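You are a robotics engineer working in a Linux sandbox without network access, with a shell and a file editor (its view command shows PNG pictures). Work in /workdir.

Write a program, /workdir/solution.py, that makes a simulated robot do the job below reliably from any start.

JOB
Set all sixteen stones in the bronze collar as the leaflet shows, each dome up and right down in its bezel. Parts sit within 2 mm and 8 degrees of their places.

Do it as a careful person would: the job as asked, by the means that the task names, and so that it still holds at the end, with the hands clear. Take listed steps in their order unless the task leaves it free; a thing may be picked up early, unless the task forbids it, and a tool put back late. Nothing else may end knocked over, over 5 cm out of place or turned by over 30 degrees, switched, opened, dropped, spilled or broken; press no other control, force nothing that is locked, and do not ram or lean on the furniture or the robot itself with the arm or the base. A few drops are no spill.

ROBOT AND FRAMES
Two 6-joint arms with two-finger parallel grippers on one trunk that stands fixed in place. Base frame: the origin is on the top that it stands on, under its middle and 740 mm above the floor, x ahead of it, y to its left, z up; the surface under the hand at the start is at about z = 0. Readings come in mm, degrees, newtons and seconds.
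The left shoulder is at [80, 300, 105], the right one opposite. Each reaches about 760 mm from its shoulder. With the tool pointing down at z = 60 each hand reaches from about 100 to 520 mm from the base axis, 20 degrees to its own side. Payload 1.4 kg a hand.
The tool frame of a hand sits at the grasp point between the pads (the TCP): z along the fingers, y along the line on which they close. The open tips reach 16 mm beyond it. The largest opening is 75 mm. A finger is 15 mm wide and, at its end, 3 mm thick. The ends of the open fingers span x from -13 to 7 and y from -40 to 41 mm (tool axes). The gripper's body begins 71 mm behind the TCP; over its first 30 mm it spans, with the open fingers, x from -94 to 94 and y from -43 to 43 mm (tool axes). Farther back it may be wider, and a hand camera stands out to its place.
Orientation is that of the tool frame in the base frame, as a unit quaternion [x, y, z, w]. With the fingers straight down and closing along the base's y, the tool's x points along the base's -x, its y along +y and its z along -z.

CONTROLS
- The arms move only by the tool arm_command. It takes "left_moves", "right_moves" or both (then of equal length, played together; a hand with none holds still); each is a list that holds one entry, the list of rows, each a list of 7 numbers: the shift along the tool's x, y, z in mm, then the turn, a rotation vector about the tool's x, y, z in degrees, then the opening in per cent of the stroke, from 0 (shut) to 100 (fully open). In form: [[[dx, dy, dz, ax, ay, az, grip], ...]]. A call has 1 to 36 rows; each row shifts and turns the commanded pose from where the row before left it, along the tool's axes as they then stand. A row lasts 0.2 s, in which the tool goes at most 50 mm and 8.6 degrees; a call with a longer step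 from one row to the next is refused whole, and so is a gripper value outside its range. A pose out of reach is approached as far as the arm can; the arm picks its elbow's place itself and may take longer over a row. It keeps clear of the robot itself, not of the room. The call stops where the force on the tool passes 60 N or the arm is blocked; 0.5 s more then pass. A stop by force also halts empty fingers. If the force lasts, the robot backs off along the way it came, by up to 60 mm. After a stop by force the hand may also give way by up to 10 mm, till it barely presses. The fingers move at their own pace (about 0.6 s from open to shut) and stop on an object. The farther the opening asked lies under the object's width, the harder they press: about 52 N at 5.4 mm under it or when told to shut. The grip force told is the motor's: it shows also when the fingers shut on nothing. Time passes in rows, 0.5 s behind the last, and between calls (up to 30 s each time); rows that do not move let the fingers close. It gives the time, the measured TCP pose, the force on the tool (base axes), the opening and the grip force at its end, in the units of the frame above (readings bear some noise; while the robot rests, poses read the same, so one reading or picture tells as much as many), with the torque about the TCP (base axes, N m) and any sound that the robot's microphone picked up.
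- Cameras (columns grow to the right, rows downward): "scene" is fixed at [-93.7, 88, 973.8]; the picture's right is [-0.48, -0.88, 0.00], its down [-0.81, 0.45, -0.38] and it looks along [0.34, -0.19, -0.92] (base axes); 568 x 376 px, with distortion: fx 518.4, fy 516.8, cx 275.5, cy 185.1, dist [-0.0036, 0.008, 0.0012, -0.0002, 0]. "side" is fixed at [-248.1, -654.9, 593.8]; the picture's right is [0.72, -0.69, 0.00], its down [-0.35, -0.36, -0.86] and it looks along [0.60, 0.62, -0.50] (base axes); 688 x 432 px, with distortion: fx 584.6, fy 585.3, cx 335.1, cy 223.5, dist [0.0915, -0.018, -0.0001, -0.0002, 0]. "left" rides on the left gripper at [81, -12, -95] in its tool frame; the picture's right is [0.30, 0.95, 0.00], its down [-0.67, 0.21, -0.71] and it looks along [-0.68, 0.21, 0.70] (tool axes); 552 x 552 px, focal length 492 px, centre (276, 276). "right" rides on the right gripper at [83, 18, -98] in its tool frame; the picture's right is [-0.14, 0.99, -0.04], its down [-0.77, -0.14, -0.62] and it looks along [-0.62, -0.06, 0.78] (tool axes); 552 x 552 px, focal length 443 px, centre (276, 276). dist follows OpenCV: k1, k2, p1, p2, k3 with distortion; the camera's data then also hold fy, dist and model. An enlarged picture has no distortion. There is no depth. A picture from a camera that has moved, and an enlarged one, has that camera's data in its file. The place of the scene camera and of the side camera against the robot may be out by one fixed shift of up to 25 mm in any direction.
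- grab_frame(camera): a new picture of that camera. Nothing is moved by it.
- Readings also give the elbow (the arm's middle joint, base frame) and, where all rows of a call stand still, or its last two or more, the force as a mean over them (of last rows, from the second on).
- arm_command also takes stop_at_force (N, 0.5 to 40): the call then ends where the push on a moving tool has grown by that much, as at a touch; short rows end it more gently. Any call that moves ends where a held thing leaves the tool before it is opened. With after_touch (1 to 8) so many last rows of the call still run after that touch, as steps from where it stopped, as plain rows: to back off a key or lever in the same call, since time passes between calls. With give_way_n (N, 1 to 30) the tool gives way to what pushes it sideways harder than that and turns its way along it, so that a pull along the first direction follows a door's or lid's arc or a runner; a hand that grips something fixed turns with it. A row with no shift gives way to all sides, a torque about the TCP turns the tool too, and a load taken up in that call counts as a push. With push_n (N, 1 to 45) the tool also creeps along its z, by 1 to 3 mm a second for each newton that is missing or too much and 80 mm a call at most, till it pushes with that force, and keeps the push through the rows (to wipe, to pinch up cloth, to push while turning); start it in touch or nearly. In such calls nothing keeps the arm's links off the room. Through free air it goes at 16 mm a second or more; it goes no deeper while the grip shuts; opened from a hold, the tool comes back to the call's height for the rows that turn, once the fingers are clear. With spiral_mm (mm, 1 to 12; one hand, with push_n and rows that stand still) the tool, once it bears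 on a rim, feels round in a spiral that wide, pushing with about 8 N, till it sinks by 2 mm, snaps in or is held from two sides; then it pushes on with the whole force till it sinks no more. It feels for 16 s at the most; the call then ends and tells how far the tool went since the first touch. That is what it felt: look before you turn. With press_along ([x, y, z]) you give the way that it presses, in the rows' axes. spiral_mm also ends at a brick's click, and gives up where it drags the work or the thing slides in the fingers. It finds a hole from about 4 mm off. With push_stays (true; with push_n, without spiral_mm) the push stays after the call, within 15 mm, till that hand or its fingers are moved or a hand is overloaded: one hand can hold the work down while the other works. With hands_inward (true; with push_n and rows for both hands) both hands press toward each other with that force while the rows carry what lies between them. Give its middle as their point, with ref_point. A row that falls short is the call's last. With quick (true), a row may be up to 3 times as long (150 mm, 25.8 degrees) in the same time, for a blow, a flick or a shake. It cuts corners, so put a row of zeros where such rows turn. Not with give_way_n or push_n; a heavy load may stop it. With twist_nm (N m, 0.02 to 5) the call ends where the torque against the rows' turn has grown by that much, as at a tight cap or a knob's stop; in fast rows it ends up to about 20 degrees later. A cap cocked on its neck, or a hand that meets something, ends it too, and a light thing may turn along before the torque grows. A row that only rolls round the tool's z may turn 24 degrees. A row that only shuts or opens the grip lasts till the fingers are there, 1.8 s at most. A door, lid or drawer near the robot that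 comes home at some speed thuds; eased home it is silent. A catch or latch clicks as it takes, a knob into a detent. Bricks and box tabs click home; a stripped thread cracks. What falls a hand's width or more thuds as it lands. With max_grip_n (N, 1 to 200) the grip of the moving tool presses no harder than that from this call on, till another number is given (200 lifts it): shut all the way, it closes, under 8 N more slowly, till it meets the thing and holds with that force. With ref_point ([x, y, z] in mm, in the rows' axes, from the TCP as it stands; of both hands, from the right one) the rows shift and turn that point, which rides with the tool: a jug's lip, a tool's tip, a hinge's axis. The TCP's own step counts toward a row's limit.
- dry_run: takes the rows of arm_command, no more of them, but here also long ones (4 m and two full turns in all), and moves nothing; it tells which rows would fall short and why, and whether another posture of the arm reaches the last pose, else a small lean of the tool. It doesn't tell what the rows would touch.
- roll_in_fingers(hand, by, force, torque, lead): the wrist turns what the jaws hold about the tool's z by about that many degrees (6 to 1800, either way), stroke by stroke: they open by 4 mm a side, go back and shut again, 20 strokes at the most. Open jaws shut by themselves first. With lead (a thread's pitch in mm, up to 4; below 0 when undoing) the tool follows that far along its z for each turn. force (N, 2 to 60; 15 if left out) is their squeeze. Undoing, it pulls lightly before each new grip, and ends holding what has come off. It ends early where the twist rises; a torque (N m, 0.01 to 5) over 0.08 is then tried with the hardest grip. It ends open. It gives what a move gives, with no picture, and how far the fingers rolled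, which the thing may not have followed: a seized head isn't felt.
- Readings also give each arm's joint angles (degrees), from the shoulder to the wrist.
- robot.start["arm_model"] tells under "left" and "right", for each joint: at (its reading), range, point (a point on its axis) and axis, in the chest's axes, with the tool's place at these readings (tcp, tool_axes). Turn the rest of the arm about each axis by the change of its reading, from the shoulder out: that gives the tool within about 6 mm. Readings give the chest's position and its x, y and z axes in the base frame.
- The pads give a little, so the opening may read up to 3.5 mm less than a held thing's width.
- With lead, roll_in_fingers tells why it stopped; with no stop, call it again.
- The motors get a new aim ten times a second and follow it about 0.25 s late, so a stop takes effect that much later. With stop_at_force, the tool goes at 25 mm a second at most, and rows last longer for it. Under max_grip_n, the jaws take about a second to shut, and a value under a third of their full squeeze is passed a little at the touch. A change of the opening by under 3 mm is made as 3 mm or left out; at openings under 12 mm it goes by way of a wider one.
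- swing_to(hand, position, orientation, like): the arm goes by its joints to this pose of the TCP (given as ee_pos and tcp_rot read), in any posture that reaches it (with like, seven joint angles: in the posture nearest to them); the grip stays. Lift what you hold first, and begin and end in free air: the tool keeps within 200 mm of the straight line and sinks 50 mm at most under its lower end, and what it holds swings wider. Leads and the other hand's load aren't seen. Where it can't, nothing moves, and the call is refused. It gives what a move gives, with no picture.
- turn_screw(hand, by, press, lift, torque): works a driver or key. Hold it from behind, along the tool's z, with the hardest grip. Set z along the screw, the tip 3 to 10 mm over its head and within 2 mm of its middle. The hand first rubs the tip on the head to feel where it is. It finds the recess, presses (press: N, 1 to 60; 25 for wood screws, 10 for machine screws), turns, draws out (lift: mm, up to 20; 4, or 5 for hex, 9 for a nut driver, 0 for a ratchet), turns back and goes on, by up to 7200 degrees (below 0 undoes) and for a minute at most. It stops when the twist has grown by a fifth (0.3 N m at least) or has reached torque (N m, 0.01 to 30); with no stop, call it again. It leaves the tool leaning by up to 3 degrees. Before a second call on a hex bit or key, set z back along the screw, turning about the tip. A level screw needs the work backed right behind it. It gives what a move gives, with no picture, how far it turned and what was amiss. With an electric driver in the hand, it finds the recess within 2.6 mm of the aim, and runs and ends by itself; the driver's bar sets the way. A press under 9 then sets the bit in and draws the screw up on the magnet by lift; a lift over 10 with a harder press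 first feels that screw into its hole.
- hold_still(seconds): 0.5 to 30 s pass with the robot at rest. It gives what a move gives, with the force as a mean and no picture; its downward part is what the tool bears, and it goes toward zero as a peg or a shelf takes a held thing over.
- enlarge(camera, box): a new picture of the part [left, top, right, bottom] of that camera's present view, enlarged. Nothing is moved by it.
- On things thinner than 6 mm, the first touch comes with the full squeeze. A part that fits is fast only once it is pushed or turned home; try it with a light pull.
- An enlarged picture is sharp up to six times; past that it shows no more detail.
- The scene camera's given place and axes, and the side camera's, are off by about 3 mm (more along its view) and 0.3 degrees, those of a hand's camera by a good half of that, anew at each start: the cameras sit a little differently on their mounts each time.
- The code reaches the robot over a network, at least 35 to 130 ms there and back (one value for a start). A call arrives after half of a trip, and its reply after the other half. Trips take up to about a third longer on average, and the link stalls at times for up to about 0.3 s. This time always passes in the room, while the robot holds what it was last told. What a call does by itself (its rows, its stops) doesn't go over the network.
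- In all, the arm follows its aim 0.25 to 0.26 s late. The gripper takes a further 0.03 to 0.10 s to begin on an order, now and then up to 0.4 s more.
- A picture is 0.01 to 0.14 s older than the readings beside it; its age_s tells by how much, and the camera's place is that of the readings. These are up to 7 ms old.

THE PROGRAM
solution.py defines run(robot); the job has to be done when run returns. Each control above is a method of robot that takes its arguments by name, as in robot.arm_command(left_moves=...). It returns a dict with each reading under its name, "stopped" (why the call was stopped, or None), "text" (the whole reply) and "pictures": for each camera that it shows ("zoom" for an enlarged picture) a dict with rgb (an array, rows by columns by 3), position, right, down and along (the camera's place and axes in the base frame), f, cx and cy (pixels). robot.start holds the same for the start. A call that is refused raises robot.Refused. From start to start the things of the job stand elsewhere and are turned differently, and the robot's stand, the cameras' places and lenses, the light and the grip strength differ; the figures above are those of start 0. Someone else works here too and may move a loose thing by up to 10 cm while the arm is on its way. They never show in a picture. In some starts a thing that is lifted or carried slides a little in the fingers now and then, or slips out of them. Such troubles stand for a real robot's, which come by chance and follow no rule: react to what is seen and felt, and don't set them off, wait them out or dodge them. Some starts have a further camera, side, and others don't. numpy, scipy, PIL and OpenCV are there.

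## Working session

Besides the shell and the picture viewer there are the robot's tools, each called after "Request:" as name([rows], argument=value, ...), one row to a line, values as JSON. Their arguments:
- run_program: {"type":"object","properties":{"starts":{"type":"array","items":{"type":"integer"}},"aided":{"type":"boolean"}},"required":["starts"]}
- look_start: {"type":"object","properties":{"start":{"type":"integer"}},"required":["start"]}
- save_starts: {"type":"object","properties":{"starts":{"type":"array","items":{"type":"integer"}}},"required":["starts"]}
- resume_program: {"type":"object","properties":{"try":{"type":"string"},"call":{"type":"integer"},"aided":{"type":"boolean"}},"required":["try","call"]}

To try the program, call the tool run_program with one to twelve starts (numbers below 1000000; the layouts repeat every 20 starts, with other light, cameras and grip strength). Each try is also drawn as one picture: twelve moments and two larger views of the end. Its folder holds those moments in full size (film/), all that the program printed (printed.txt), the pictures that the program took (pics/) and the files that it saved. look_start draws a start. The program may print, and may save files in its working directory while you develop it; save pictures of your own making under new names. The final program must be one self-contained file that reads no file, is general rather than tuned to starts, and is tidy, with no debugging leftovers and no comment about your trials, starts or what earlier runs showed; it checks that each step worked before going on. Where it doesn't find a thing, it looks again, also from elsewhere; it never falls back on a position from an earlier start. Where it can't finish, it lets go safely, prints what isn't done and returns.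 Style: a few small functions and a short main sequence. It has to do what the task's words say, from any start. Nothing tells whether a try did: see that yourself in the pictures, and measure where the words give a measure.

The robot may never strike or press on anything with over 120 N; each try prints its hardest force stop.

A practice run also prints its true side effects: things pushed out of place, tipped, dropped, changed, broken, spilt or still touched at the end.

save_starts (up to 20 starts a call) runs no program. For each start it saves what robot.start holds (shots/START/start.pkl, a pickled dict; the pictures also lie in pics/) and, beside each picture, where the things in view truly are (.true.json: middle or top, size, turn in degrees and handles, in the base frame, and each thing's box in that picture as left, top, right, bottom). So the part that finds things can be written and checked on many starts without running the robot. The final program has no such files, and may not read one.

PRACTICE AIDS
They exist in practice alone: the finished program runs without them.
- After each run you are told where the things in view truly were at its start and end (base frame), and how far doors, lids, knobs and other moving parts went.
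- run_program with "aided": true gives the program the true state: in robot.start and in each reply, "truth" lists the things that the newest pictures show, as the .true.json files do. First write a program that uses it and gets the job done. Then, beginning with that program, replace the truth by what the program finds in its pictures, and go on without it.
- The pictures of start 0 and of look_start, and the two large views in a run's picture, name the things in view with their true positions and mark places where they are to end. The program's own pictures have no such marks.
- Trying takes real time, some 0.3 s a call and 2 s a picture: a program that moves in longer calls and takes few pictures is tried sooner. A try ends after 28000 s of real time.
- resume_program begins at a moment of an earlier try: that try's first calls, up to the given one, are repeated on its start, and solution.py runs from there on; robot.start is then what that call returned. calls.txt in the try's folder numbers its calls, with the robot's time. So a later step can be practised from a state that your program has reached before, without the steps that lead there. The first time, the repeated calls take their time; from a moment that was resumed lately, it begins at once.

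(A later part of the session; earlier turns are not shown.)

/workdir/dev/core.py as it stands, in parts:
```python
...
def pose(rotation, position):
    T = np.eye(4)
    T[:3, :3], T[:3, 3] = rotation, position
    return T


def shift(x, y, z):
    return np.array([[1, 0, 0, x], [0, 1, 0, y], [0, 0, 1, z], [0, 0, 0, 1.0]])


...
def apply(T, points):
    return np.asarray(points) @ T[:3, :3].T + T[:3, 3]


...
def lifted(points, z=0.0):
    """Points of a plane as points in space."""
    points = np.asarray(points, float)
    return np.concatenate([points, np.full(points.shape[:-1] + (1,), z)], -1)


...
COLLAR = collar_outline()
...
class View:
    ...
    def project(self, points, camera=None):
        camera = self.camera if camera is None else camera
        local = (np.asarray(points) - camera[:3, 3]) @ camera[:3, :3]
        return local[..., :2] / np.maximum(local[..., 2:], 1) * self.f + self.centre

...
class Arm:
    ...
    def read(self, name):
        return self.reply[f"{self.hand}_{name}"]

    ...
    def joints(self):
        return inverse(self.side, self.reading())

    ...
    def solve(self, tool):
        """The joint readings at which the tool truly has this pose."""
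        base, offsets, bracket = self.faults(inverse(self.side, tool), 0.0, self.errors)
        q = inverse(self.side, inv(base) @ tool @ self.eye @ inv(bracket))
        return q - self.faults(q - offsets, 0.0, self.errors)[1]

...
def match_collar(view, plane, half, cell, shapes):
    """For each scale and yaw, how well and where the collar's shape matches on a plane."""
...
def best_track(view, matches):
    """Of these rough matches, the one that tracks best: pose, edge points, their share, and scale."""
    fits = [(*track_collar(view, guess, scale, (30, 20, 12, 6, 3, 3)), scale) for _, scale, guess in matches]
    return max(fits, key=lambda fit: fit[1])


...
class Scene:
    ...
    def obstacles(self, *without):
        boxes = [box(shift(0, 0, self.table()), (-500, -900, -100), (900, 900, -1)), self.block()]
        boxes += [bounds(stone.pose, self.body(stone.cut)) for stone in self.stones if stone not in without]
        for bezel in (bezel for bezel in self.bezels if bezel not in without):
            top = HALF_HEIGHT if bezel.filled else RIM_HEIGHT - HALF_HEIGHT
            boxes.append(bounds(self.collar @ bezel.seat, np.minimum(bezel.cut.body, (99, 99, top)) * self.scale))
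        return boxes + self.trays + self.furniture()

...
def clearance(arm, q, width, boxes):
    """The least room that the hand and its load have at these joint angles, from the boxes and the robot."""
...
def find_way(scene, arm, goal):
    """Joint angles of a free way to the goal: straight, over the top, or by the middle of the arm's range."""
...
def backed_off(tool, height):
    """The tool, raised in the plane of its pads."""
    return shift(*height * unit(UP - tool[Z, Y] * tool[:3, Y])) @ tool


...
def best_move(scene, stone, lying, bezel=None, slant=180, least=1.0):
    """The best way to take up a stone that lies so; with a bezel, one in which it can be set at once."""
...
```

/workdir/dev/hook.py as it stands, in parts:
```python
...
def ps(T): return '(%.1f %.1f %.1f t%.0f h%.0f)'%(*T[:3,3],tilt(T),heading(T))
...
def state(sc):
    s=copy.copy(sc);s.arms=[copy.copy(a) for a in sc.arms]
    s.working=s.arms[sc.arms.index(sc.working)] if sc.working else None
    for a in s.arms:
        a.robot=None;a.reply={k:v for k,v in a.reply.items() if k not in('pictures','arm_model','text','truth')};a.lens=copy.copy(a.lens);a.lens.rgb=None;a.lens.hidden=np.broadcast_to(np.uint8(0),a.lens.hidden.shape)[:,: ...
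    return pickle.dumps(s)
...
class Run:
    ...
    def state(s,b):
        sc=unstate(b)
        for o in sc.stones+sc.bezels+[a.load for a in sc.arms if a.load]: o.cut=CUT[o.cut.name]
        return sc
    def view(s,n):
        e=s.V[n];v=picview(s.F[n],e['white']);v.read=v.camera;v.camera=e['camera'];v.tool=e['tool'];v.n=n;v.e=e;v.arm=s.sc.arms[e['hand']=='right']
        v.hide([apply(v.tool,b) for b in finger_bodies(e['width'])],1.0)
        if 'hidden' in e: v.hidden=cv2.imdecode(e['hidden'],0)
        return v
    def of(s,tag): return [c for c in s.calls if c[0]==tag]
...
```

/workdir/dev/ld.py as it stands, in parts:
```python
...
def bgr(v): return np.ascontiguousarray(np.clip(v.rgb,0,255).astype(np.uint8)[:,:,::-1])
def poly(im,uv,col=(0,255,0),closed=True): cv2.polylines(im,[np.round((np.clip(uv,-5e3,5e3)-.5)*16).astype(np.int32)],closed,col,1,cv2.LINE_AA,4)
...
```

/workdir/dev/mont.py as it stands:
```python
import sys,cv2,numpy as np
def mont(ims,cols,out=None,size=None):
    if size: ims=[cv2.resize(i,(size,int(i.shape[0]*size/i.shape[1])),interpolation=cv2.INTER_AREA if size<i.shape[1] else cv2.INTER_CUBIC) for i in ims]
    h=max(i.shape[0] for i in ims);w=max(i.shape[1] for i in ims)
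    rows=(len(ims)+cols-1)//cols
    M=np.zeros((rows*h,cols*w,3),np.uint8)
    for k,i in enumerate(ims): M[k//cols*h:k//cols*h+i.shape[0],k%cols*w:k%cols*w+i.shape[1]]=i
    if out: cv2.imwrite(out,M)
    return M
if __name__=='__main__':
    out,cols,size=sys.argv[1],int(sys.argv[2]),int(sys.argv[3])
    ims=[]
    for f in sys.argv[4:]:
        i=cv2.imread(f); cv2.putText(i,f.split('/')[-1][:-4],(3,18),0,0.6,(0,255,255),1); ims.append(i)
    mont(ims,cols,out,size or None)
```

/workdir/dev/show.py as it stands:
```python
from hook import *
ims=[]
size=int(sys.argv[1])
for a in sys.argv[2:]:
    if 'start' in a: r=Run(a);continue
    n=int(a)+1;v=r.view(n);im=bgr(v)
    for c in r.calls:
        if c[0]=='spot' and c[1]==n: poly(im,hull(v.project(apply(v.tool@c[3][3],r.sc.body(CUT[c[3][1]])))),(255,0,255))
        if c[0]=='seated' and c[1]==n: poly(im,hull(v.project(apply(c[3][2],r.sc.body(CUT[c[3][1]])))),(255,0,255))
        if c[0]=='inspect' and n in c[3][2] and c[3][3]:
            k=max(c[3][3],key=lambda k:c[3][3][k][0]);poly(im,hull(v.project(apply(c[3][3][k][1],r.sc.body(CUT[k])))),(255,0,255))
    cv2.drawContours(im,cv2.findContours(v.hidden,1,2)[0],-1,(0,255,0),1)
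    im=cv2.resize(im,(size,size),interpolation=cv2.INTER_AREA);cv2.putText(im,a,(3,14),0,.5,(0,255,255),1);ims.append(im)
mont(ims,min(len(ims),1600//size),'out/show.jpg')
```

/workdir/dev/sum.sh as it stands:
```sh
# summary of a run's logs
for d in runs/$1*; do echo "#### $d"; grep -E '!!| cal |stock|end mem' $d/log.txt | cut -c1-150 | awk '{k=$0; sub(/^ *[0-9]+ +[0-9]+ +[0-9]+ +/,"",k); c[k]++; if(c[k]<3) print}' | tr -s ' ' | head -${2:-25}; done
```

Request:
run_program(starts=[4,11,16,20,13,3], aided=true)

```text
start 4: the program ran to its end; ended at 1655 s after 1362 calls; force stops 0; side effects: none; picture: runs/019_start4/film.png
truly, at the start (base frame, mm): collar setting block middle [299.0, 58.0, 8.0], turned -178.0 degrees; amethyst oval middle [390.0, -179.0, 7.0], turned -49.0 degrees; carnelian oval middle [385.0, -100.0, 7.0], turned -124.0 degrees; malachite drop middle [332.0, -159.0, 7.0], turned 125.0 degrees; turquoise drop middle [481.0, -227.0, -2.0], turned 160.0 degrees; large lapis drop middle [379.0, 382.0, 7.0], turned -16.0 degrees; turquoise drop middle [228.0, 344.0, -2.0], turned 48.0 degrees; malachite drop middle [286.0, -146.0, 7.0], turned -55.0 degrees; carnelian oval middle [406.0, 318.0, 7.0], turned -119.0 degrees; amethyst oval middle [451.0, 413.0, -2.0], turned -98.0 degrees; malachite cabochon middle [323.0, -237.0, -2.0], turned -54.0 degrees; lapis square middle [274.0, 385.0, 7.0], turned 54.0 degrees; amber square middle [241.0, 293.0, 7.0], turned 151.0 degrees; howlite hexagon middle [422.0, -151.0, 7.0], turned 61.0 degrees; amber square middle [450.0, -134.0, 7.0], turned 154.0 degrees; lapis square middle [343.0, 355.0, 7.0], turned -110.0 degrees
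truly, at the end (base frame, mm): collar setting block middle [299.0, 58.0, 8.0], turned -178.0 degrees; amethyst oval middle [203.0, 17.0, 27.0], turned -95.0 degrees; carnelian oval middle [212.0, 51.0, 27.0], turned 66.0 degrees; malachite drop middle [233.0, 80.0, 27.0], turned -136.0 degrees; turquoise drop middle [332.0, 103.0, 27.0], turned 161.0 degrees; large lapis drop middle [297.0, 107.0, 27.0], turned -178.0 degrees; turquoise drop middle [262.0, 100.0, 27.0], turned -157.0 degrees; malachite drop middle [363.0, 85.0, 27.0], turned 138.0 degrees; carnelian oval middle [386.0, 57.0, 27.0], turned -61.0 degrees; amethyst oval middle [397.0, 23.0, 27.0], turned -82.0 degrees; lapis square middle [349.0, 48.0, 27.0], turned 38.0 degrees; amber square middle [327.0, 66.0, 27.0], turned 155.0 degrees; howlite hexagon middle [298.0, 73.0, 27.0], turned -118.0 degrees; amber square middle [270.0, 65.0, 27.0], turned -151.0 degrees; lapis square middle [248.0, 45.0, 27.0], turned 146.0 degrees; malachite cabochon middle [238.0, 17.0, 27.0], turned -67.0 degrees
turquoise drop: the fingers did not get round the stone
All sixteen stones are set.

start 11: the program ran to its end; ended at 2426 s after 2536 calls; force stops 0; side effects: none; picture: runs/019_start11/film.png
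truly, at the start (base frame, mm): collar setting block middle [251.0, -7.0, 16.0], turned -97.0 degrees; amethyst oval middle [322.0, -224.0, 15.0], turned -165.0 degrees; carnelian oval middle [259.0, -171.0, 6.0], turned 99.0 degrees; malachite drop middle [169.0, -266.0, 15.0], turned -143.0 degrees; turquoise drop middle [214.0, -280.0, 15.0], turned 23.0 degrees; large lapis drop middle [340.0, 205.0, 15.0], turned -167.0 degrees; turquoise drop middle [265.0, 327.0, 5.0], turned -18.0 degrees; malachite drop middle [132.0, -208.0, 5.0], turned 55.0 degrees; carnelian oval middle [219.0, 337.0, 5.0], turned 14.0 degrees; amethyst oval middle [403.0, 285.0, 15.0], turned 71.0 degrees; malachite cabochon middle [197.0, -165.0, 5.0], turned 170.0 degrees; lapis square middle [370.0, -183.0, 5.0], turned -12.0 degrees; amber square middle [384.0, 270.0, 15.0], turned 142.0 degrees; howlite hexagon middle [307.0, -314.0, 15.0], turned 142.0 degrees; amber square middle [204.0, 242.0, 15.0], turned 106.0 degrees; lapis square middle [226.0, 215.0, 15.0], turned -28.0 degrees
truly, at the end (base frame, mm): collar setting block middle [251.0, -7.0, 16.0], turned -97.0 degrees; amethyst oval middle [280.0, -117.0, 37.0], turned -13.0 degrees; carnelian oval middle [244.0, -102.0, 37.0], turned -34.0 degrees; malachite drop middle [233.0, 67.0, 37.0], turned -139.0 degrees; turquoise drop middle [200.0, -39.0, 37.0], turned -76.0 degrees; large lapis drop middle [197.0, -1.0, 37.0], turned -96.0 degrees; turquoise drop middle [209.0, 36.0, 37.0], turned -118.0 degrees; malachite drop middle [216.0, -75.0, 37.0], turned -55.0 degrees; carnelian oval middle [266.0, 86.0, 37.0], turned -160.0 degrees; amethyst oval middle [304.0, 93.0, 37.0], turned -1.0 degrees; malachite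 cabochon middle [285.0, -79.0, 37.0], turned -109.0 degrees; lapis square middle [257.0, -63.0, 37.0], turned 47.0 degrees; amber square middle [240.0, -37.0, 37.0], turned 20.0 degrees; howlite hexagon middle [236.0, -6.0, 37.0], turned 143.0 degrees; amber square middle [247.0, 24.0, 37.0], turned 56.0 degrees; lapis square middle [270.0, 46.0, 37.0], turned -150.0 degrees
malachite cabochon: there is no free way for the hand
malachite cabochon: there is no free way for the hand
malachite cabochon: there is no free way for the hand
malachite cabochon: there is no free way for the hand
malachite cabochon: there is no free way for the hand
malachite cabochon: there is no free way for the hand
malachite cabochon: there is no free way for the hand
malachite cabochon: there is no free way for the hand
malachite cabochon: there is no free way for the hand
malachite cabochon: there is no free way for the hand
malachite cabochon: there is no free way for the hand
malachite cabochon: there is no free way for the hand
carnelian oval: there is no free way for the hand
set_all: not all stones are seated
All sixteen stones are set.

start 16: the program ran to its end; ended at 311 s after 275 calls; force stops 0; side effects: none; picture: runs/019_start16/film.png
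truly, at the start (base frame, mm): collar setting block middle [266.0, -109.0, 13.0], turned -102.0 degrees; amethyst oval middle [383.0, -381.0, 3.0], turned 29.0 degrees; carnelian oval middle [219.0, -338.0, 11.0], turned 96.0 degrees; malachite drop middle [296.0, -305.0, 11.0], turned -12.0 degrees; turquoise drop middle [178.0, -342.0, 11.0], turned 17.0 degrees; large lapis drop middle [305.0, 221.0, 8.0], turned -6.0 degrees; turquoise drop middle [174.0, 226.0, 3.0], turned 81.0 degrees; malachite drop middle [285.0, -429.0, 3.0], turned 161.0 degrees; carnelian oval middle [150.0, 145.0, 3.0], turned -32.0 degrees; amethyst oval middle [406.0, 205.0, 3.0], turned -99.0 degrees; malachite cabochon middle [379.0, -425.0, 3.0], turned -55.0 degrees; lapis square middle [246.0, -255.0, 3.0], turned 77.0 degrees; amber square middle [277.0, 191.0, 11.0], turned 1.0 degrees; howlite hexagon middle [163.0, -297.0, 11.0], turned -51.0 degrees; amber square middle [266.0, 135.0, 11.0], turned 141.0 degrees; lapis square middle [350.0, 224.0, 4.0], turned 177.0 degrees
truly, at the end (base frame, mm): collar setting block middle [266.0, -109.0, 13.0], turned -102.0 degrees; amethyst oval middle [383.0, -381.0, 3.0], turned 29.0 degrees; carnelian oval middle [219.0, -338.0, 11.0], turned 96.0 degrees; malachite drop middle [296.0, -305.0, 11.0], turned -12.0 degrees; turquoise drop middle [178.0, -342.0, 11.0], turned 17.0 degrees; large lapis drop middle [305.0, 221.0, 8.0], turned -6.0 degrees; turquoise drop middle [174.0, 226.0, 3.0], turned 81.0 degrees; malachite drop middle [285.0, -429.0, 3.0], turned 161.0 degrees; carnelian oval middle [150.0, 145.0, 3.0], turned -32.0 degrees; amethyst oval middle [406.0, 205.0, 3.0], turned -99.0 degrees; malachite cabochon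 middle [379.0, -425.0, 3.0], turned -55.0 degrees; lapis square middle [246.0, -255.0, 3.0], turned 77.0 degrees; amber square middle [277.0, 191.0, 11.0], turned 1.0 degrees; howlite hexagon middle [163.0, -297.0, 11.0], turned -51.0 degrees; amber square middle [266.0, 135.0, 11.0], turned 141.0 degrees; lapis square middle [350.0, 224.0, 4.0], turned 177.0 degrees
g: the collar was not found
g: the collar was not found
g: the collar was not found
Not done. Not set or not checked: all.

start 20: the program ran to its end; ended at 3236 s after 3122 calls; force stops 0; side effects: none; picture: runs/019_start20/film.png
truly, at the start (base frame, mm): collar setting block middle [294.0, -38.0, 19.0], turned -84.0 degrees; carnelian oval middle [148.0, 177.0, 17.0], turned -125.0 degrees; amethyst oval middle [219.0, -274.0, 17.0], turned -155.0 degrees; malachite drop middle [406.0, -373.0, 8.0], turned -128.0 degrees; turquoise drop middle [258.0, -247.0, 17.0], turned -69.0 degrees; large lapis drop middle [308.0, 192.0, 17.0], turned 122.0 degrees; turquoise drop middle [325.0, -328.0, 17.0], turned -104.0 degrees; malachite drop middle [320.0, -273.0, 17.0], turned -162.0 degrees; amethyst oval middle [156.0, 278.0, 8.0], turned -154.0 degrees; carnelian oval middle [358.0, 209.0, 17.0], turned 5.0 degrees; malachite cabochon middle [397.0, -202.0, 8.0], turned 86.0 degrees; lapis square middle [149.0, 236.0, 17.0], turned 130.0 degrees; amber square middle [241.0, -310.0, 17.0], turned 94.0 degrees; howlite hexagon middle [391.0, -263.0, 17.0], turned 80.0 degrees; amber square middle [346.0, 249.0, 17.0], turned -178.0 degrees; lapis square middle [337.0, 274.0, 17.0], turned -46.0 degrees
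truly, at the end (base frame, mm): collar setting block middle [294.0, -38.0, 19.0], turned -84.0 degrees; carnelian oval middle [349.0, -144.0, 41.0], turned -180.0 degrees; amethyst oval middle [288.0, 63.0, 41.0], turned -147.0 degrees; malachite drop middle [274.0, -115.0, 41.0], turned -45.0 degrees; turquoise drop middle [250.0, -83.0, 41.0], turned -63.0 degrees; large lapis drop middle [238.0, -43.0, 41.0], turned -84.0 degrees; turquoise drop middle [242.0, -3.0, 41.0], turned -105.0 degrees; malachite drop middle [259.0, 34.0, 41.0], turned -127.0 degrees; amethyst oval middle [200.0, 161.0, 17.0], turned 178.0 degrees; carnelian oval middle [326.0, 78.0, 41.0], turned 12.0 degrees; malachite cabochon middle [346.0, -103.0, 41.0], turned -163.0 degrees; lapis square middle [314.0, -94.0, 41.0], turned 150.0 degrees; amber square middle [289.0, -70.0, 41.0], turned 33.0 degrees; howlite hexagon middle [278.0, -39.0, 41.0], turned 36.0 degrees; amber square middle [283.0, -6.0, 41.0], turned -111.0 degrees; lapis square middle [302.0, 21.0, 41.0], turned -138.0 degrees
amethyst oval: there is no free way for the hand
amethyst oval: there is no free way for the hand
amethyst oval: there is no free way for the hand
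amethyst oval: there is no free way for the hand
amethyst oval: there is no free way for the hand
amethyst oval: there is no free way for the hand
amethyst oval: there is no free way for the hand
amethyst oval: there is no free way for the hand
amethyst oval: there is no free way for the hand
amethyst oval: there is no free way for the hand
amethyst oval: there is no free way for the hand
amethyst oval: there is no free way for the hand
amethyst oval: there is no free way for the hand
carnelian oval: there is no free way for the hand
carnelian oval: there is no free way for the hand
carnelian oval: there is no free way for the hand
set_all: not all stones are seated
amethyst oval: there is no free way for the hand
amethyst oval: there is no free way for the hand
amethyst oval: there is no free way for the hand
amethyst oval: there is no free way for the hand
amethyst oval: there is no free way for the hand
amethyst oval: there is no free way for the hand
amethyst oval: there is no free way for the hand
amethyst oval: there is no free way for the hand
amethyst oval: there is no free way for the hand
amethyst oval: there is no free way for the hand
amethyst oval: there is no free way for the hand
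amethyst oval: there is no free way for the hand
amethyst oval: there is no free way for the hand
amethyst oval: there is no free way for the hand
set_all: not all stones are seated
amethyst oval: there is no free way for the hand
amethyst oval: there is no free way for the hand
amethyst oval: there is no free way for the hand
amethyst oval: there is no free way for the hand
amethyst oval: there is no free way for the hand
amethyst oval: there is no free way for the hand
amethyst oval: there is no free way for the hand
amethyst oval: there is no free way for the hand
amethyst oval: there is no free way for the hand
amethyst oval: there is no free way for the hand
amethyst oval: there is no free way for the hand
amethyst oval: there is no free way for the hand
amethyst oval: there is no free way for the hand
amethyst oval: there is no free way for the hand
set_all: not all stones are seated
Not done. Not set or not checked: amethyst oval.

start 13: the program ran to its end; ended at 1698 s after 1375 calls; force stops 0; side effects: none; picture: runs/019_start13/film.png
truly, at the start (base frame, mm): collar setting block middle [290.0, 23.0, 11.0], turned 165.0 degrees; amethyst oval middle [462.0, -293.0, 11.0], turned -111.0 degrees; carnelian oval middle [372.0, -200.0, 11.0], turned -114.0 degrees; malachite drop middle [380.0, -311.0, 11.0], turned 168.0 degrees; turquoise drop middle [320.0, -207.0, 11.0], turned 110.0 degrees; large lapis drop middle [350.0, 225.0, 11.0], turned -11.0 degrees; turquoise drop middle [420.0, 343.0, 11.0], turned -82.0 degrees; malachite drop middle [401.0, -283.0, 11.0], turned 174.0 degrees; carnelian oval middle [417.0, 265.0, 11.0], turned 137.0 degrees; amethyst oval middle [306.0, 333.0, 11.0], turned 166.0 degrees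; malachite cabochon middle [299.0, 211.0, 11.0], turned -135.0 degrees; lapis square middle [374.0, 286.0, 11.0], turned 151.0 degrees; amber square middle [340.0, -265.0, 11.0], turned 78.0 degrees; howlite hexagon middle [489.0, -223.0, 2.0], turned 77.0 degrees; amber square middle [260.0, -265.0, 11.0], turned -47.0 degrees; lapis square middle [200.0, 290.0, 1.0], turned -165.0 degrees
truly, at the end (base frame, mm): collar setting block middle [290.0, 23.0, 11.0], turned 165.0 degrees; amethyst oval middle [374.0, -39.0, 31.0], turned -98.0 degrees; carnelian oval middle [373.0, -3.0, 31.0], turned -77.0 degrees; malachite drop middle [359.0, 29.0, 31.0], turned 123.0 degrees; turquoise drop middle [267.0, 74.0, 31.0], turned -174.0 degrees; large lapis drop middle [302.0, 71.0, 31.0], turned 165.0 degrees; turquoise drop middle [335.0, 55.0, 31.0], turned 143.0 degrees; malachite drop middle [233.0, 64.0, 31.0], turned -153.0 degrees; carnelian oval middle [204.0, 42.0, 31.0], turned 48.0 degrees; amethyst oval middle [186.0, 12.0, 31.0], turned 70.0 degrees; malachite cabochon middle [339.0, -31.0, 31.0], turned 123.0 degrees; lapis square middle [336.0, -1.0, 31.0], turned 111.0 degrees; amber square middle [264.0, 38.0, 31.0], turned 102.0 degrees; howlite hexagon middle [293.0, 37.0, 31.0], turned -136.0 degrees; amber square middle [319.0, 23.0, 31.0], turned -42.0 degrees; lapis square middle [238.0, 25.0, 31.0], turned -141.0 degrees
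All sixteen stones are set.

start 3: the program ran to its end; ended at 1657 s after 1377 calls; force stops 0; side effects: none; picture: runs/019_start3/film.png
truly, at the start (base frame, mm): collar setting block middle [323.0, -13.0, 11.0], turned -87.0 degrees; carnelian oval middle [450.0, -259.0, 8.0], turned -73.0 degrees; amethyst oval middle [413.0, -338.0, 0.0], turned 46.0 degrees; malachite drop middle [271.0, 205.0, 8.0], turned 14.0 degrees; turquoise drop middle [305.0, -312.0, 8.0], turned 178.0 degrees; large lapis drop middle [348.0, 312.0, 0.0], turned 79.0 degrees; turquoise drop middle [313.0, -262.0, 8.0], turned 175.0 degrees; malachite drop middle [254.0, -208.0, 8.0], turned -14.0 degrees; amethyst oval middle [427.0, 262.0, 8.0], turned 147.0 degrees; carnelian oval middle [195.0, 163.0, 0.0], turned 173.0 degrees; malachite cabochon middle [359.0, -218.0, 8.0], turned -72.0 degrees; lapis square middle [461.0, -335.0, 0.0], turned -130.0 degrees; amber square middle [282.0, 320.0, 1.0], turned -1.0 degrees; howlite hexagon middle [364.0, -350.0, 1.0], turned 30.0 degrees; amber square middle [359.0, 186.0, 8.0], turned 5.0 degrees; lapis square middle [237.0, 176.0, 8.0], turned 90.0 degrees
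truly, at the end (base frame, mm): collar setting block middle [323.0, -13.0, 11.0], turned -87.0 degrees; carnelian oval middle [371.0, -121.0, 33.0], turned -5.0 degrees; amethyst oval middle [332.0, -112.0, 33.0], turned 156.0 degrees; malachite drop middle [299.0, -89.0, 33.0], turned -45.0 degrees; turquoise drop middle [272.0, 25.0, 33.0], turned -108.0 degrees; large lapis drop middle [267.0, -16.0, 33.0], turned -85.0 degrees; turquoise drop middle [276.0, -55.0, 33.0], turned -66.0 degrees; malachite drop middle [292.0, 59.0, 33.0], turned -129.0 degrees; amethyst oval middle [323.0, 86.0, 33.0], turned 29.0 degrees; carnelian oval middle [361.0, 99.0, 33.0], turned -171.0 degrees; malachite cabochon middle [370.0, -81.0, 33.0], turned -80.0 degrees; lapis square middle [339.0, -69.0, 33.0], turned 147.0 degrees; amber square middle [316.0, -46.0, 33.0], turned 30.0 degrees; howlite hexagon middle [307.0, -13.0, 33.0], turned 33.0 degrees; amber square middle [313.0, 18.0, 33.0], turned 66.0 degrees; lapis square middle [333.0, 45.0, 33.0], turned 129.0 degrees
malachite drop: there is no free way for the hand
All sixteen stones are set.
```

```bash
cd /workdir; sh dev/sum.sh 019
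```

```text
#### runs/019_start11
 130 144 11 cal 1.01 (302.4 -15.4 31.6 t0 h-97) [array([ 0.88, 1.14, -1.98]), array([-1.99, 2.47, -1.67])] (26, 0.75)
 593 879 128 stock 15 trays 2 missing ['lapis']
1124 1304 148 !! TROUBLE pick there is no free way for the hand
1170 1329 151 !! TROUBLE pick there is no free way for the hand
2394 2301 218 !! NOT SEATED ameth-oval 0.00 seen 0.00 [0. 0. 0. 0. 0. 0.]
2495 2385 221 !! NOT SEATED ameth-oval 0.25 seen 0.12 [ 0.1 0.3 0.2 0.2 0.1 -0.1]
2536 2426 222 end mem 321
#### runs/019_start13
 129 137 11 cal 0.932 (268.8 -22.7 25.6 t0 h164) [array([-0.48, -0.05, 0.58]), array([-0.38, 0.84, 0.51])] (26, 0.72)
 550 796 116 stock 16 trays 2 missing []
1375 1697 156 end mem 322
#### runs/019_start16
 91 101 6 !! TROUBLE calibrate the collar was not found
 182 204 13 !! TROUBLE calibrate the collar was not found
 275 311 20 end mem 135
#### runs/019_start20
 129 146 11 cal 1.065 (338.9 -34.9 35.9 t0 h-85) [array([ 1.24, -0.39, 0.68]), array([ 1.23, 0.54, -2.5 ])] (25, 0.79)
 589 873 122 stock 16 trays 2 missing []
1231 1557 144 !! TROUBLE pick there is no free way for the hand
1256 1585 147 !! TROUBLE pick there is no free way for the hand
1868 2180 188 !! NOT SEATED carne-oval 0.41 seen 0.69 [ 0. -0. 0. 0. 0. 0.1]
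1901 2207 189 !! NOT SEATED turqu-drop 0.42 seen 0.24 [-0.2 0.3 0.2 -0.1 -0. -0. ]
3122 3236 259 end mem 321
#### runs/019_start3
 129 134 11 cal 1.056 (371.0 -20.6 27.4 t0 h-89) [array([-0.35, 0.56, -0.58]), array([-0.2 , -0.12, -1.61])] (25, 0.66)
 585 824 122 stock 16 trays 2 missing []
1104 1379 140 !! TROUBLE pick there is no free way for the hand
1312 1611 147 !! NOT SEATED carne-oval 0.41 seen 0.70 [-0.1 0.2 0.1 0.1 0.1 -0.6]
1377 1657 149 end mem 301
#### runs/019_start4
 129 132 11 cal 0.928 (304.7 19.1 20.7 t0 h-176) [array([-0.17, 0.39, -0.1 ]), array([ 0.69, 0.21, -2.13])] (26, 0.82)
 553 752 108 stock 15 trays 2 missing ['malachite']
 974 1215 126 !! TROUBLE pick the fingers did not get round the stone
1362 1655 147 end mem 306
```

```bash
cd /workdir && grep -h -B1 "no free way" runs/019_start{3,11,20}/log.txt | grep " pick [lr]" | tr -s ' ' | awk 'NR<6||NR%8==0'; awk '$1>=955 && $1<=995' runs/019_start4/log.txt | tr -s ' '; cat > dev/t29.py <<'E'
from hook import *
class R:
    Refused=KeyError;n=0
    def dry_run(s,**k): R.n+=1;return dict(text='fall short')
for name,n in(('019_start3',1104),('019_start11',1124),('019_start20',1231),('019_start20',3000)):
    r=Run(name);c=[c for c in r.of('advance') if c[1]<n][-1];sc=r.state(c[2])
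    for a in sc.arms: a.robot=R()
    b=sc.bezels[c[3][0]]
    for st in [s for s in sc.stones if (s.kind,s.cut)==(b.kind,b.cut)]:
        m=best_move(sc,st,st.pose,b) or best_move(sc,st,st.pose);R.n=0;q=m.arm.solve(backed_off(st.pose@m.hold.tool,22));find_way(sc,m.arm,q)
        print(name,ps(st.pose),m.cost,m.arm.joints(),q,'dry',R.n,clearance(m.arm,q,75,sc.obstacles()),m.arm.read('width'))
E
python dev/t29.py; ls runs/019_start16/pics | head -20 | tr '\n' ' '; python dev/mont.py out/show.jpg 4 400 $(ls runs/019_start16/pics/*zoom.png | head -8)
```

```text
1075 1379 140 pick left malac-drop (270.4 199.4 11.2 t0 h14) slant 0 w 19 cost 18/12
1095 1304 148 pick right malac-cabo (292.0 -30.3 38.7 t0 h0) slant 0 w 15 cost 9/9
1141 1329 151 pick right malac-cabo (291.4 -30.4 38.4 t0 h5) slant 0 w 15 cost 9/9
1187 1360 154 pick right malac-cabo (291.2 -30.4 38.9 t0 h5) slant 0 w 15 cost 9/9
1233 1386 157 pick right malac-cabo (291.5 -30.2 38.7 t0 h5) slant 0 w 15 cost 9/9
1371 1476 167 pick right malac-cabo (291.1 -30.4 39.1 t0 h5) slant 0 w 15 cost 9/9
1248 1585 146 pick right ameth-oval (190.9 159.7 20.2 t1 h-2) slant 0 w 25 cost 24/19
1486 1805 165 pick right ameth-oval (190.9 159.8 20.3 t1 h-2) slant 10 w 17 cost 23/22
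2096 2440 198 pick right ameth-oval (191.3 159.7 20.1 t0 h-2) slant 10 w 17 cost 23/22
2374 2668 215 pick right ameth-oval (191.4 159.9 20.1 t0 h-2) slant 10 w 17 cost 23/22
2688 2919 234 pick right ameth-oval (190.9 159.8 20.2 t0 h-2) slant 10 w 17 cost 23/22
2975 3142 252 pick right ameth-oval (190.8 159.6 20.1 t1 h-2) slant 10 w 17 cost 23/22
 960 1200 125 collar 92 1.07 [ 0.18 -0.17 1.59] [-0.27 0.1 -0.09]
 961 1200 125 seated turqu-drop 0.83 seen 0.56 [ 0.1 -0.2 0.3 -0.2 -0.2 0. ]
 961 1200 125 == advance 9 turqu-drop
 963 1200 126 pick left turqu-drop (220.2 351.8 -0.8 t1 h50) slant 0 w 17 cost 19/9
 969 1210 126 spot lying 0.96 seen 1.00 [ 3.3 1.4 36. ] d [-0.6 -0. -0.3] [ 0. -0. 0.]
 974 1215 126 !! TROUBLE pick the fingers did not get round the stone
 974 1215 126 recover
 982 1229 126 collar stays
 982 1229 126 == advance 9 turqu-drop
 982 1229 126 find_again turquoise [220.2 351.82 -0.82]
019_start3 (270.4 199.4 11.2 t0 h14) 17.845282517772137 [-33.02 -14.6  107.17  73.97  88.17   1.04] [ 32.27  -0.2  123.46  57.6   87.73 -55.35] dry 29 28.237857339014845 45.2
000_left.json 000_left.png 000_right.json 000_right.png 000_scene.json 000_scene.png 000_side.json 000_side.png 008_zoom.json 008_zoom.png 013_zoom.json 013_zoom.png 017_zoom.json 017_zoom.png 022_zoom.json 022_zoom.png 027_zoom.json 027_zoom.png 031_zoom.json 031_zoom.png 
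```

View /workdir/out/show.jpg

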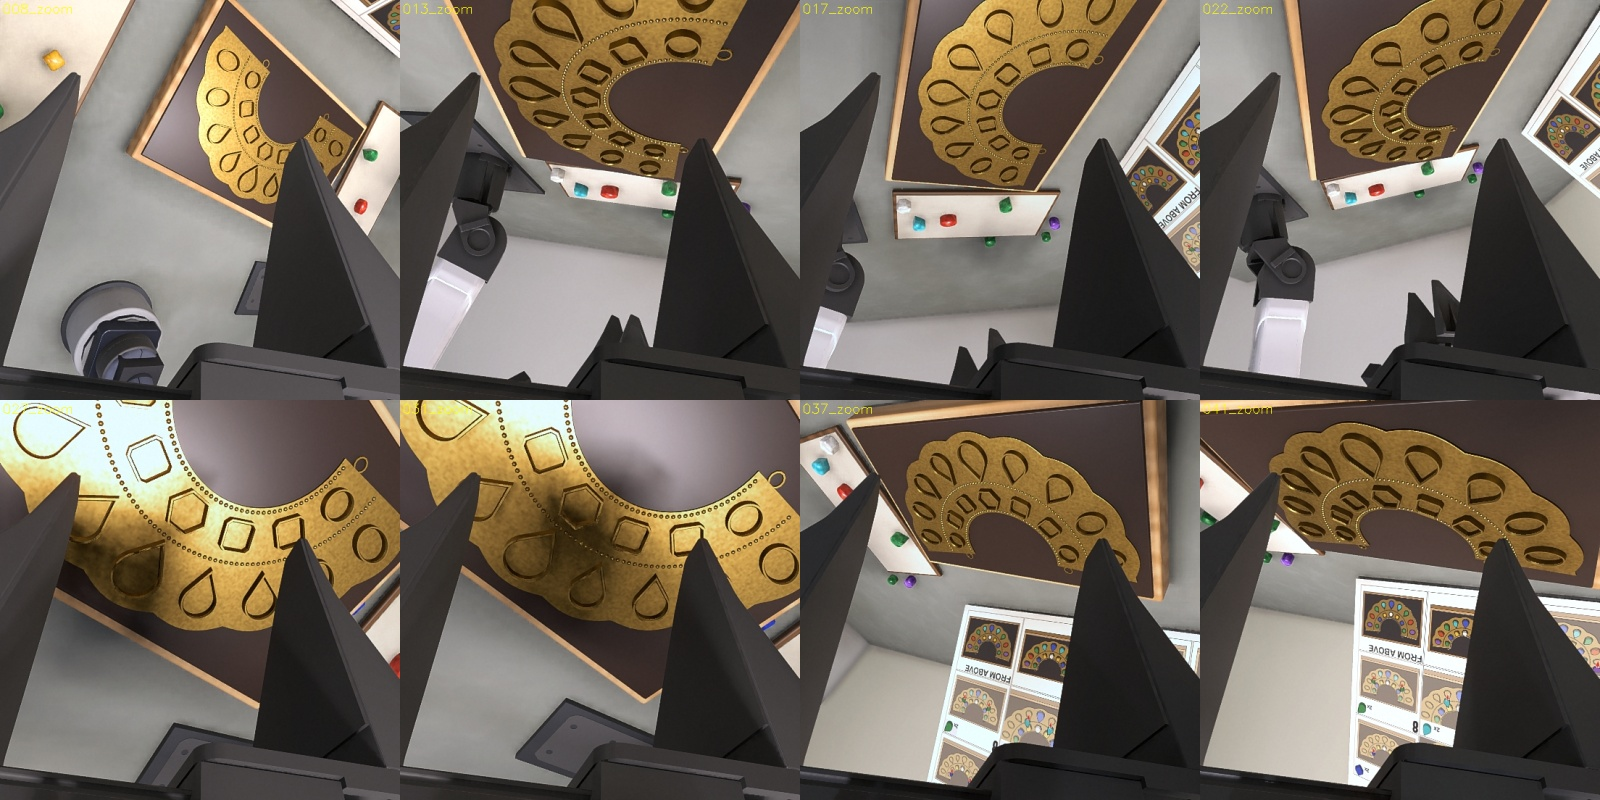

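```bash
cd /workdir && sed -n 64,91p runs/019_start16/calls.txt | awk '{printf "%s ",$4}'; echo; grep -c . runs/019_start4/log.txt; awk '$1>=983 && $1<=1025' runs/019_start4/log.txt | tr -s ' '; grep -E "inspect (lapis|malac)" runs/019_start{11,4}/log.txt | awk '$2<800' | tr -s ' ' | cut -d/ -f2-; python dev/show.py 400 019_start4 969 019_start20 1868 1901 019_start3 1312; python - <<'E'
import cv2,glob,sys
sys.path.insert(0,'dev');from mont import mont
f=[x for x in sorted(glob.glob('runs/019_start16/pics/*zoom.png')) if 66<int(x.split('/')[-1][:3])<92];print(f)
if f: mont([cv2.imread('out/show.jpg'),mont([cv2.imread(x) for x in f[:4]],4,None,400)],1,'out/show.jpg')
E
```

```text
enlarge enlarge dry_run dry_run arm_command arm_command hold_still enlarge dry_run arm_command hold_still enlarge dry_run arm_command hold_still enlarge dry_run arm_command hold_still enlarge dry_run arm_command hold_still enlarge dry_run arm_command hold_still enlarge 
332
1002 1268 133 inspect turqu OK 5 drop (220.5 352.0 -1.0 t0 h49) h7.3 d0 [0.81]
1004 1268 133 pick left turqu-drop (220.5 352.0 -1.0 t0 h49) slant 0 w 17 cost 31/9
1008 1276 134 spot lying 0.95 seen 1.00 [ 2.8 1. 32.7] d [-0.5 -0.1 0. ] [ 0. 0. -0.]
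1017 1286 134 spot held 0.97 seen 0.47 [ 1.6 1.9 13.4] d [-1. 0. -0.4] [-0. 0. 0.]
1017 1286 134 width 15.8
1017 1286 134 put_down
1022 1293 134 let_go (259.6 190.5 -1.6 t0 h31) off [-0.7, 0.8, -0.2]
1025 1296 134 at [260. 190. -1.26]
1025 1296 134 == advance 9 turqu-drop
1025 1296 134 find_again turquoise [260. 190. -1.26]
019_start11/log.txt: 363 481 44 inspect malac OK 3 cabo (127.8 223.9 8.5 t91 h119) h8.3 d2 [0.84, 0.36]
019_start11/log.txt: 381 513 51 inspect malac OK 4 drop (164.0 -266.5 17.8 t0 h-144) h17.7 d9 [0.29, 0.77]
019_start11/log.txt: 393 535 56 inspect malac OK 3 cabo (193.4 -165.9 7.7 t91 h177) h7.5 d3 [0.63, 0.34]
019_start11/log.txt: 413 568 66 inspect malac OK 5 drop (127.9 -208.2 8.2 t0 h55) h8.1 d8 [0.31, 0.75]
019_start11/log.txt: 464 658 85 inspect lapis no 4 larg (342.2 203.0 14.8 t179 h12) h14.6 d6 [0.14, 0.34]
019_start11/log.txt: 468 665 88 inspect lapis no 1 squa (338.0 202.8 9.3 t0 h15) h9.2 d13 [0.05, 0.05]
019_start11/log.txt: 483 696 92 inspect lapis OK 3 squa (367.0 -186.9 8.2 t0 h167) h8.1 d2 [0.8, 0.26]
019_start11/log.txt: 498 724 97 inspect lapis OK 3 squa (227.3 214.5 17.4 t0 h61) h17.3 d6 [0.9, 0.3]
019_start11/log.txt: 502 733 99 inspect lapis no 1 squa (339.2 514.1 14.2 t86 h89) h14.1 d8 [0.31, 0.24]
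019_start11/log.txt: 506 738 101 inspect lapis no 1 squa (282.9 470.3 10.4 t73 h165) h10.3 d7 [0.29, 0.27]
019_start11/log.txt: 510 743 104 inspect lapis no 1 larg (182.8 547.1 9.9 t88 h-115) h9.8 d4 [0.14, 0.14]
019_start11/log.txt: 514 749 106 inspect lapis no 1 squa (341.1 548.5 4.1 t109 h72) h3.9 d11 [0.34, 0.32]
019_start11/log.txt: 518 755 108 inspect lapis no 1 larg (192.9 465.6 1.9 t88 h170) h1.8 d7 [0.27, 0.28]
019_start11/log.txt: 522 760 111 inspect lapis no 1 squa (254.0 526.3 11.8 t91 h-49) h11.6 d6 [0.17, 0.15]
019_start11/log.txt: 703 992 131 inspect lapis no 1 squa (236.8 -39.0 31.7 t89 h29) h31.5 d6 [0.18, 0.15]
019_start11/log.txt: 731 1024 134 inspect lapis OK 3 larg (346.0 262.7 17.3 t0 h-168) h17.2 d11 [0.31, 0.76]
019_start4/log.txt: 374 462 53 inspect malac OK 5 cabo (224.1 310.3 -1.0 t2 h9) h7.2 d7 [0.7, 0.37]
019_start4/log.txt: 388 485 57 inspect malac OK 3 drop (294.7 -139.0 8.9 t1 h-53) h17.2 d5 [0.39, 0.76]
019_start4/log.txt: 392 491 59 inspect malac no 1 cabo (341.6 -143.4 13.7 t0 h5) h22.0 d9 [0.05, 0.05]
019_start4/log.txt: 404 507 63 inspect malac OK 3 cabo (334.4 -227.8 0.1 t0 h5) h8.4 d2 [0.64, 0.33]
019_start4/log.txt: 455 593 80 inspect lapis OK 3 larg (369.9 395.1 9.1 t1 h-14) h17.4 d6 [0.28, 0.77]
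019_start4/log.txt: 467 613 85 inspect lapis OK 3 squa (265.3 394.4 8.9 t0 h-124) h17.2 d4 [0.74, 0.25]
019_start4/log.txt: 479 633 89 inspect lapis OK 3 squa (336.1 366.4 8.6 t0 h74) h16.9 d2 [0.78, 0.26]
019_start4/log.txt: 743 958 112 inspect malac no 1 drop (247.6 52.4 30.4 t105 h-37) h38.7 d6 [0.15, 0.18]
019_start4/log.txt: 770 993 115 inspect malac OK 3 drop (396.9 -132.4 9.1 t1 h126) h17.4 d6 [0.34, 0.73]
['runs/019_start16/pics/070_zoom.png', 'runs/019_start16/pics/071_zoom.png', 'runs/019_start16/pics/075_zoom.png', 'runs/019_start16/pics/076_zoom.png', 'runs/019_start16/pics/084_zoom.png', 'runs/019_start16/pics/088_zoom.png']
```

View /workdir/out/show.jpg

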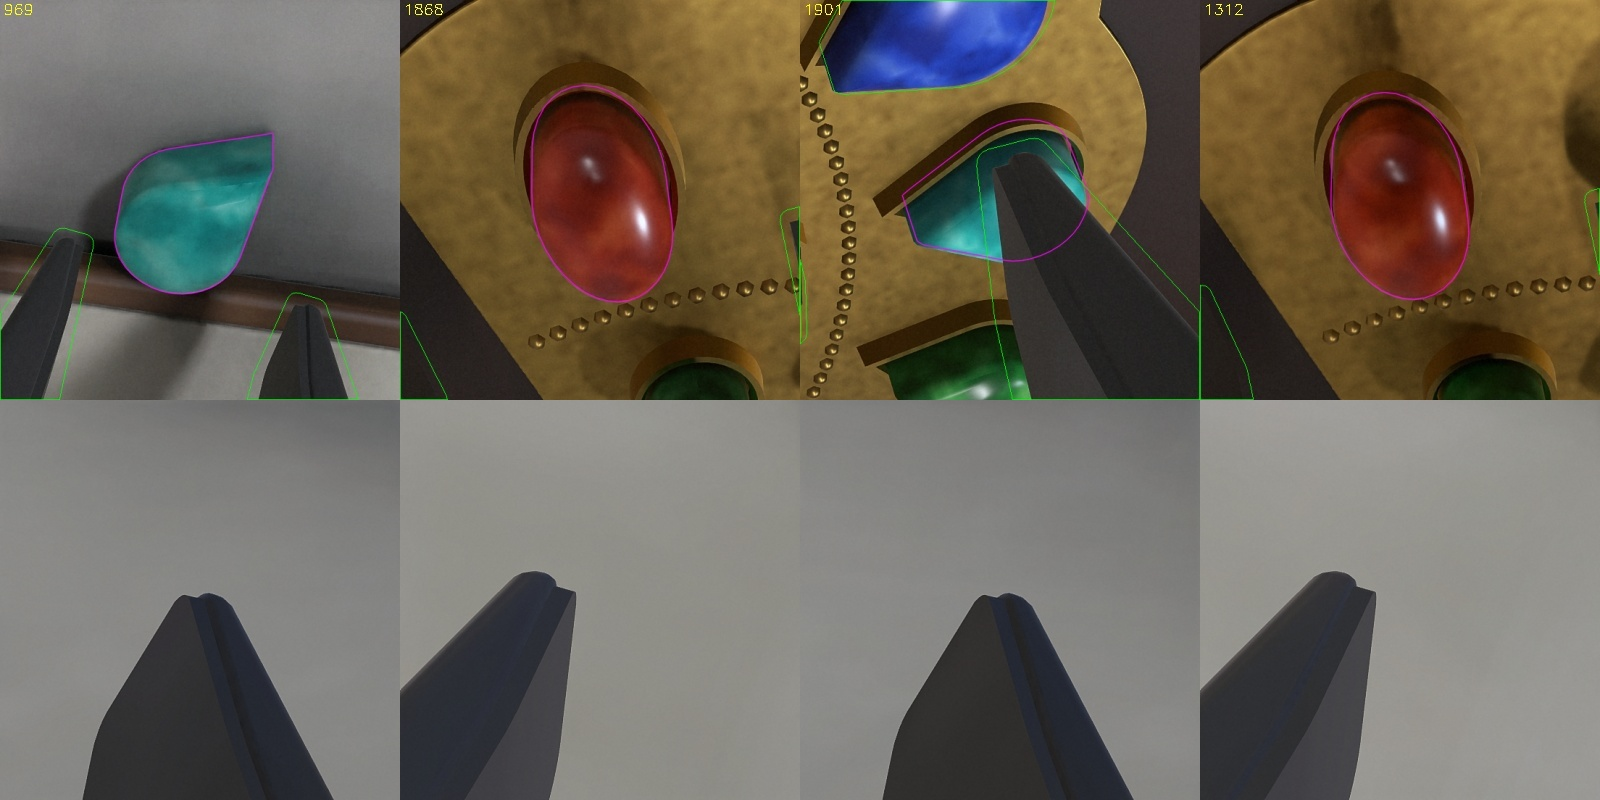

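```bash
cd /workdir && sed -n 76,94p runs/019_start16/calls.txt | awk '{printf "%s:%s ",$1,$4}'; cat > dev/t30.py <<'E'
from hook import *
r=Run('019_start16');sc=r.sc;ims=[]
print(ps(sc.collar),sc.scale,[a.errors for a in sc.arms])
for n in [n for n in r.V if r.V[n]['hand']=='right'][:4]:
    v=r.view(n);m=sorted(match_collar(v,shift(300,0,sc.collar[2,3]),460,4,product([sc.scale],range(0,360,7))),key=lambda m:-m[0])[:8]
    c,cnt,sh,_=best_track(v,m);print(n,m[0][0],ps(m[0][2]),ps(c),cnt,sh,ps(v.tool))
    im=bgr(v);poly(im,v.project(apply(c,lifted(COLLAR*sc.scale))));ims.append(im)
mont(ims,4,'out/show.jpg',400)
E
python dev/t30.py
```

```text
76:dry_run 77:arm_command 78:hold_still 79:enlarge 80:dry_run 81:arm_command 82:hold_still 83:enlarge 84:dry_run 85:arm_command 86:hold_still 87:enlarge 88:dry_run 89:arm_command 90:hold_still 91:enlarge 92:dry_run 93:dry_run 94:arm_command (301.2 -126.9 29.8 t0 h-102) 0.9583685122851199 [array([-0.  , -0.  , -0.07,  0.02, -0.82, -0.  ,  0.15,  0.46,  2.95, -1.82,  2.74, -0.01,  0.31,  0.55,  2.  ,  1.55,  0.01,  0.1 ,  0.05]), array([0., 0., 0., 0., 0., 0., 0., 0., 0., 0., 0., 0., 0., 0., 0., 0., 0., 0., 0.])]
72 0.1981813907623291 (300.0 -120.0 29.8 t0 h-164) (302.5 -115.1 20.4 t3 h-165) 269 0.7060367454068242 (172.1 -228.2 233.3 t148 h-75)
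76 0.20338121056556702 (300.0 -120.0 29.8 t0 h-164) (302.2 -114.5 20.6 t3 h-144) 269 0.6609336609336609 (173.7 -227.8 232.6 t148 h-75)
80 0.20475608110427856 (300.0 -120.0 29.8 t0 h-164) (302.1 -114.7 20.5 t3 h-165) 273 0.7017994858611826 (173.9 -228.0 230.8 t148 h-75)
84 0.16899164021015167 (292.0 -132.0 29.8 t0 h-122) (300.0 -119.5 18.5 t3 h-123) 265 0.748587570621469 (128.3 -220.7 216.5 t148 h-105)
```

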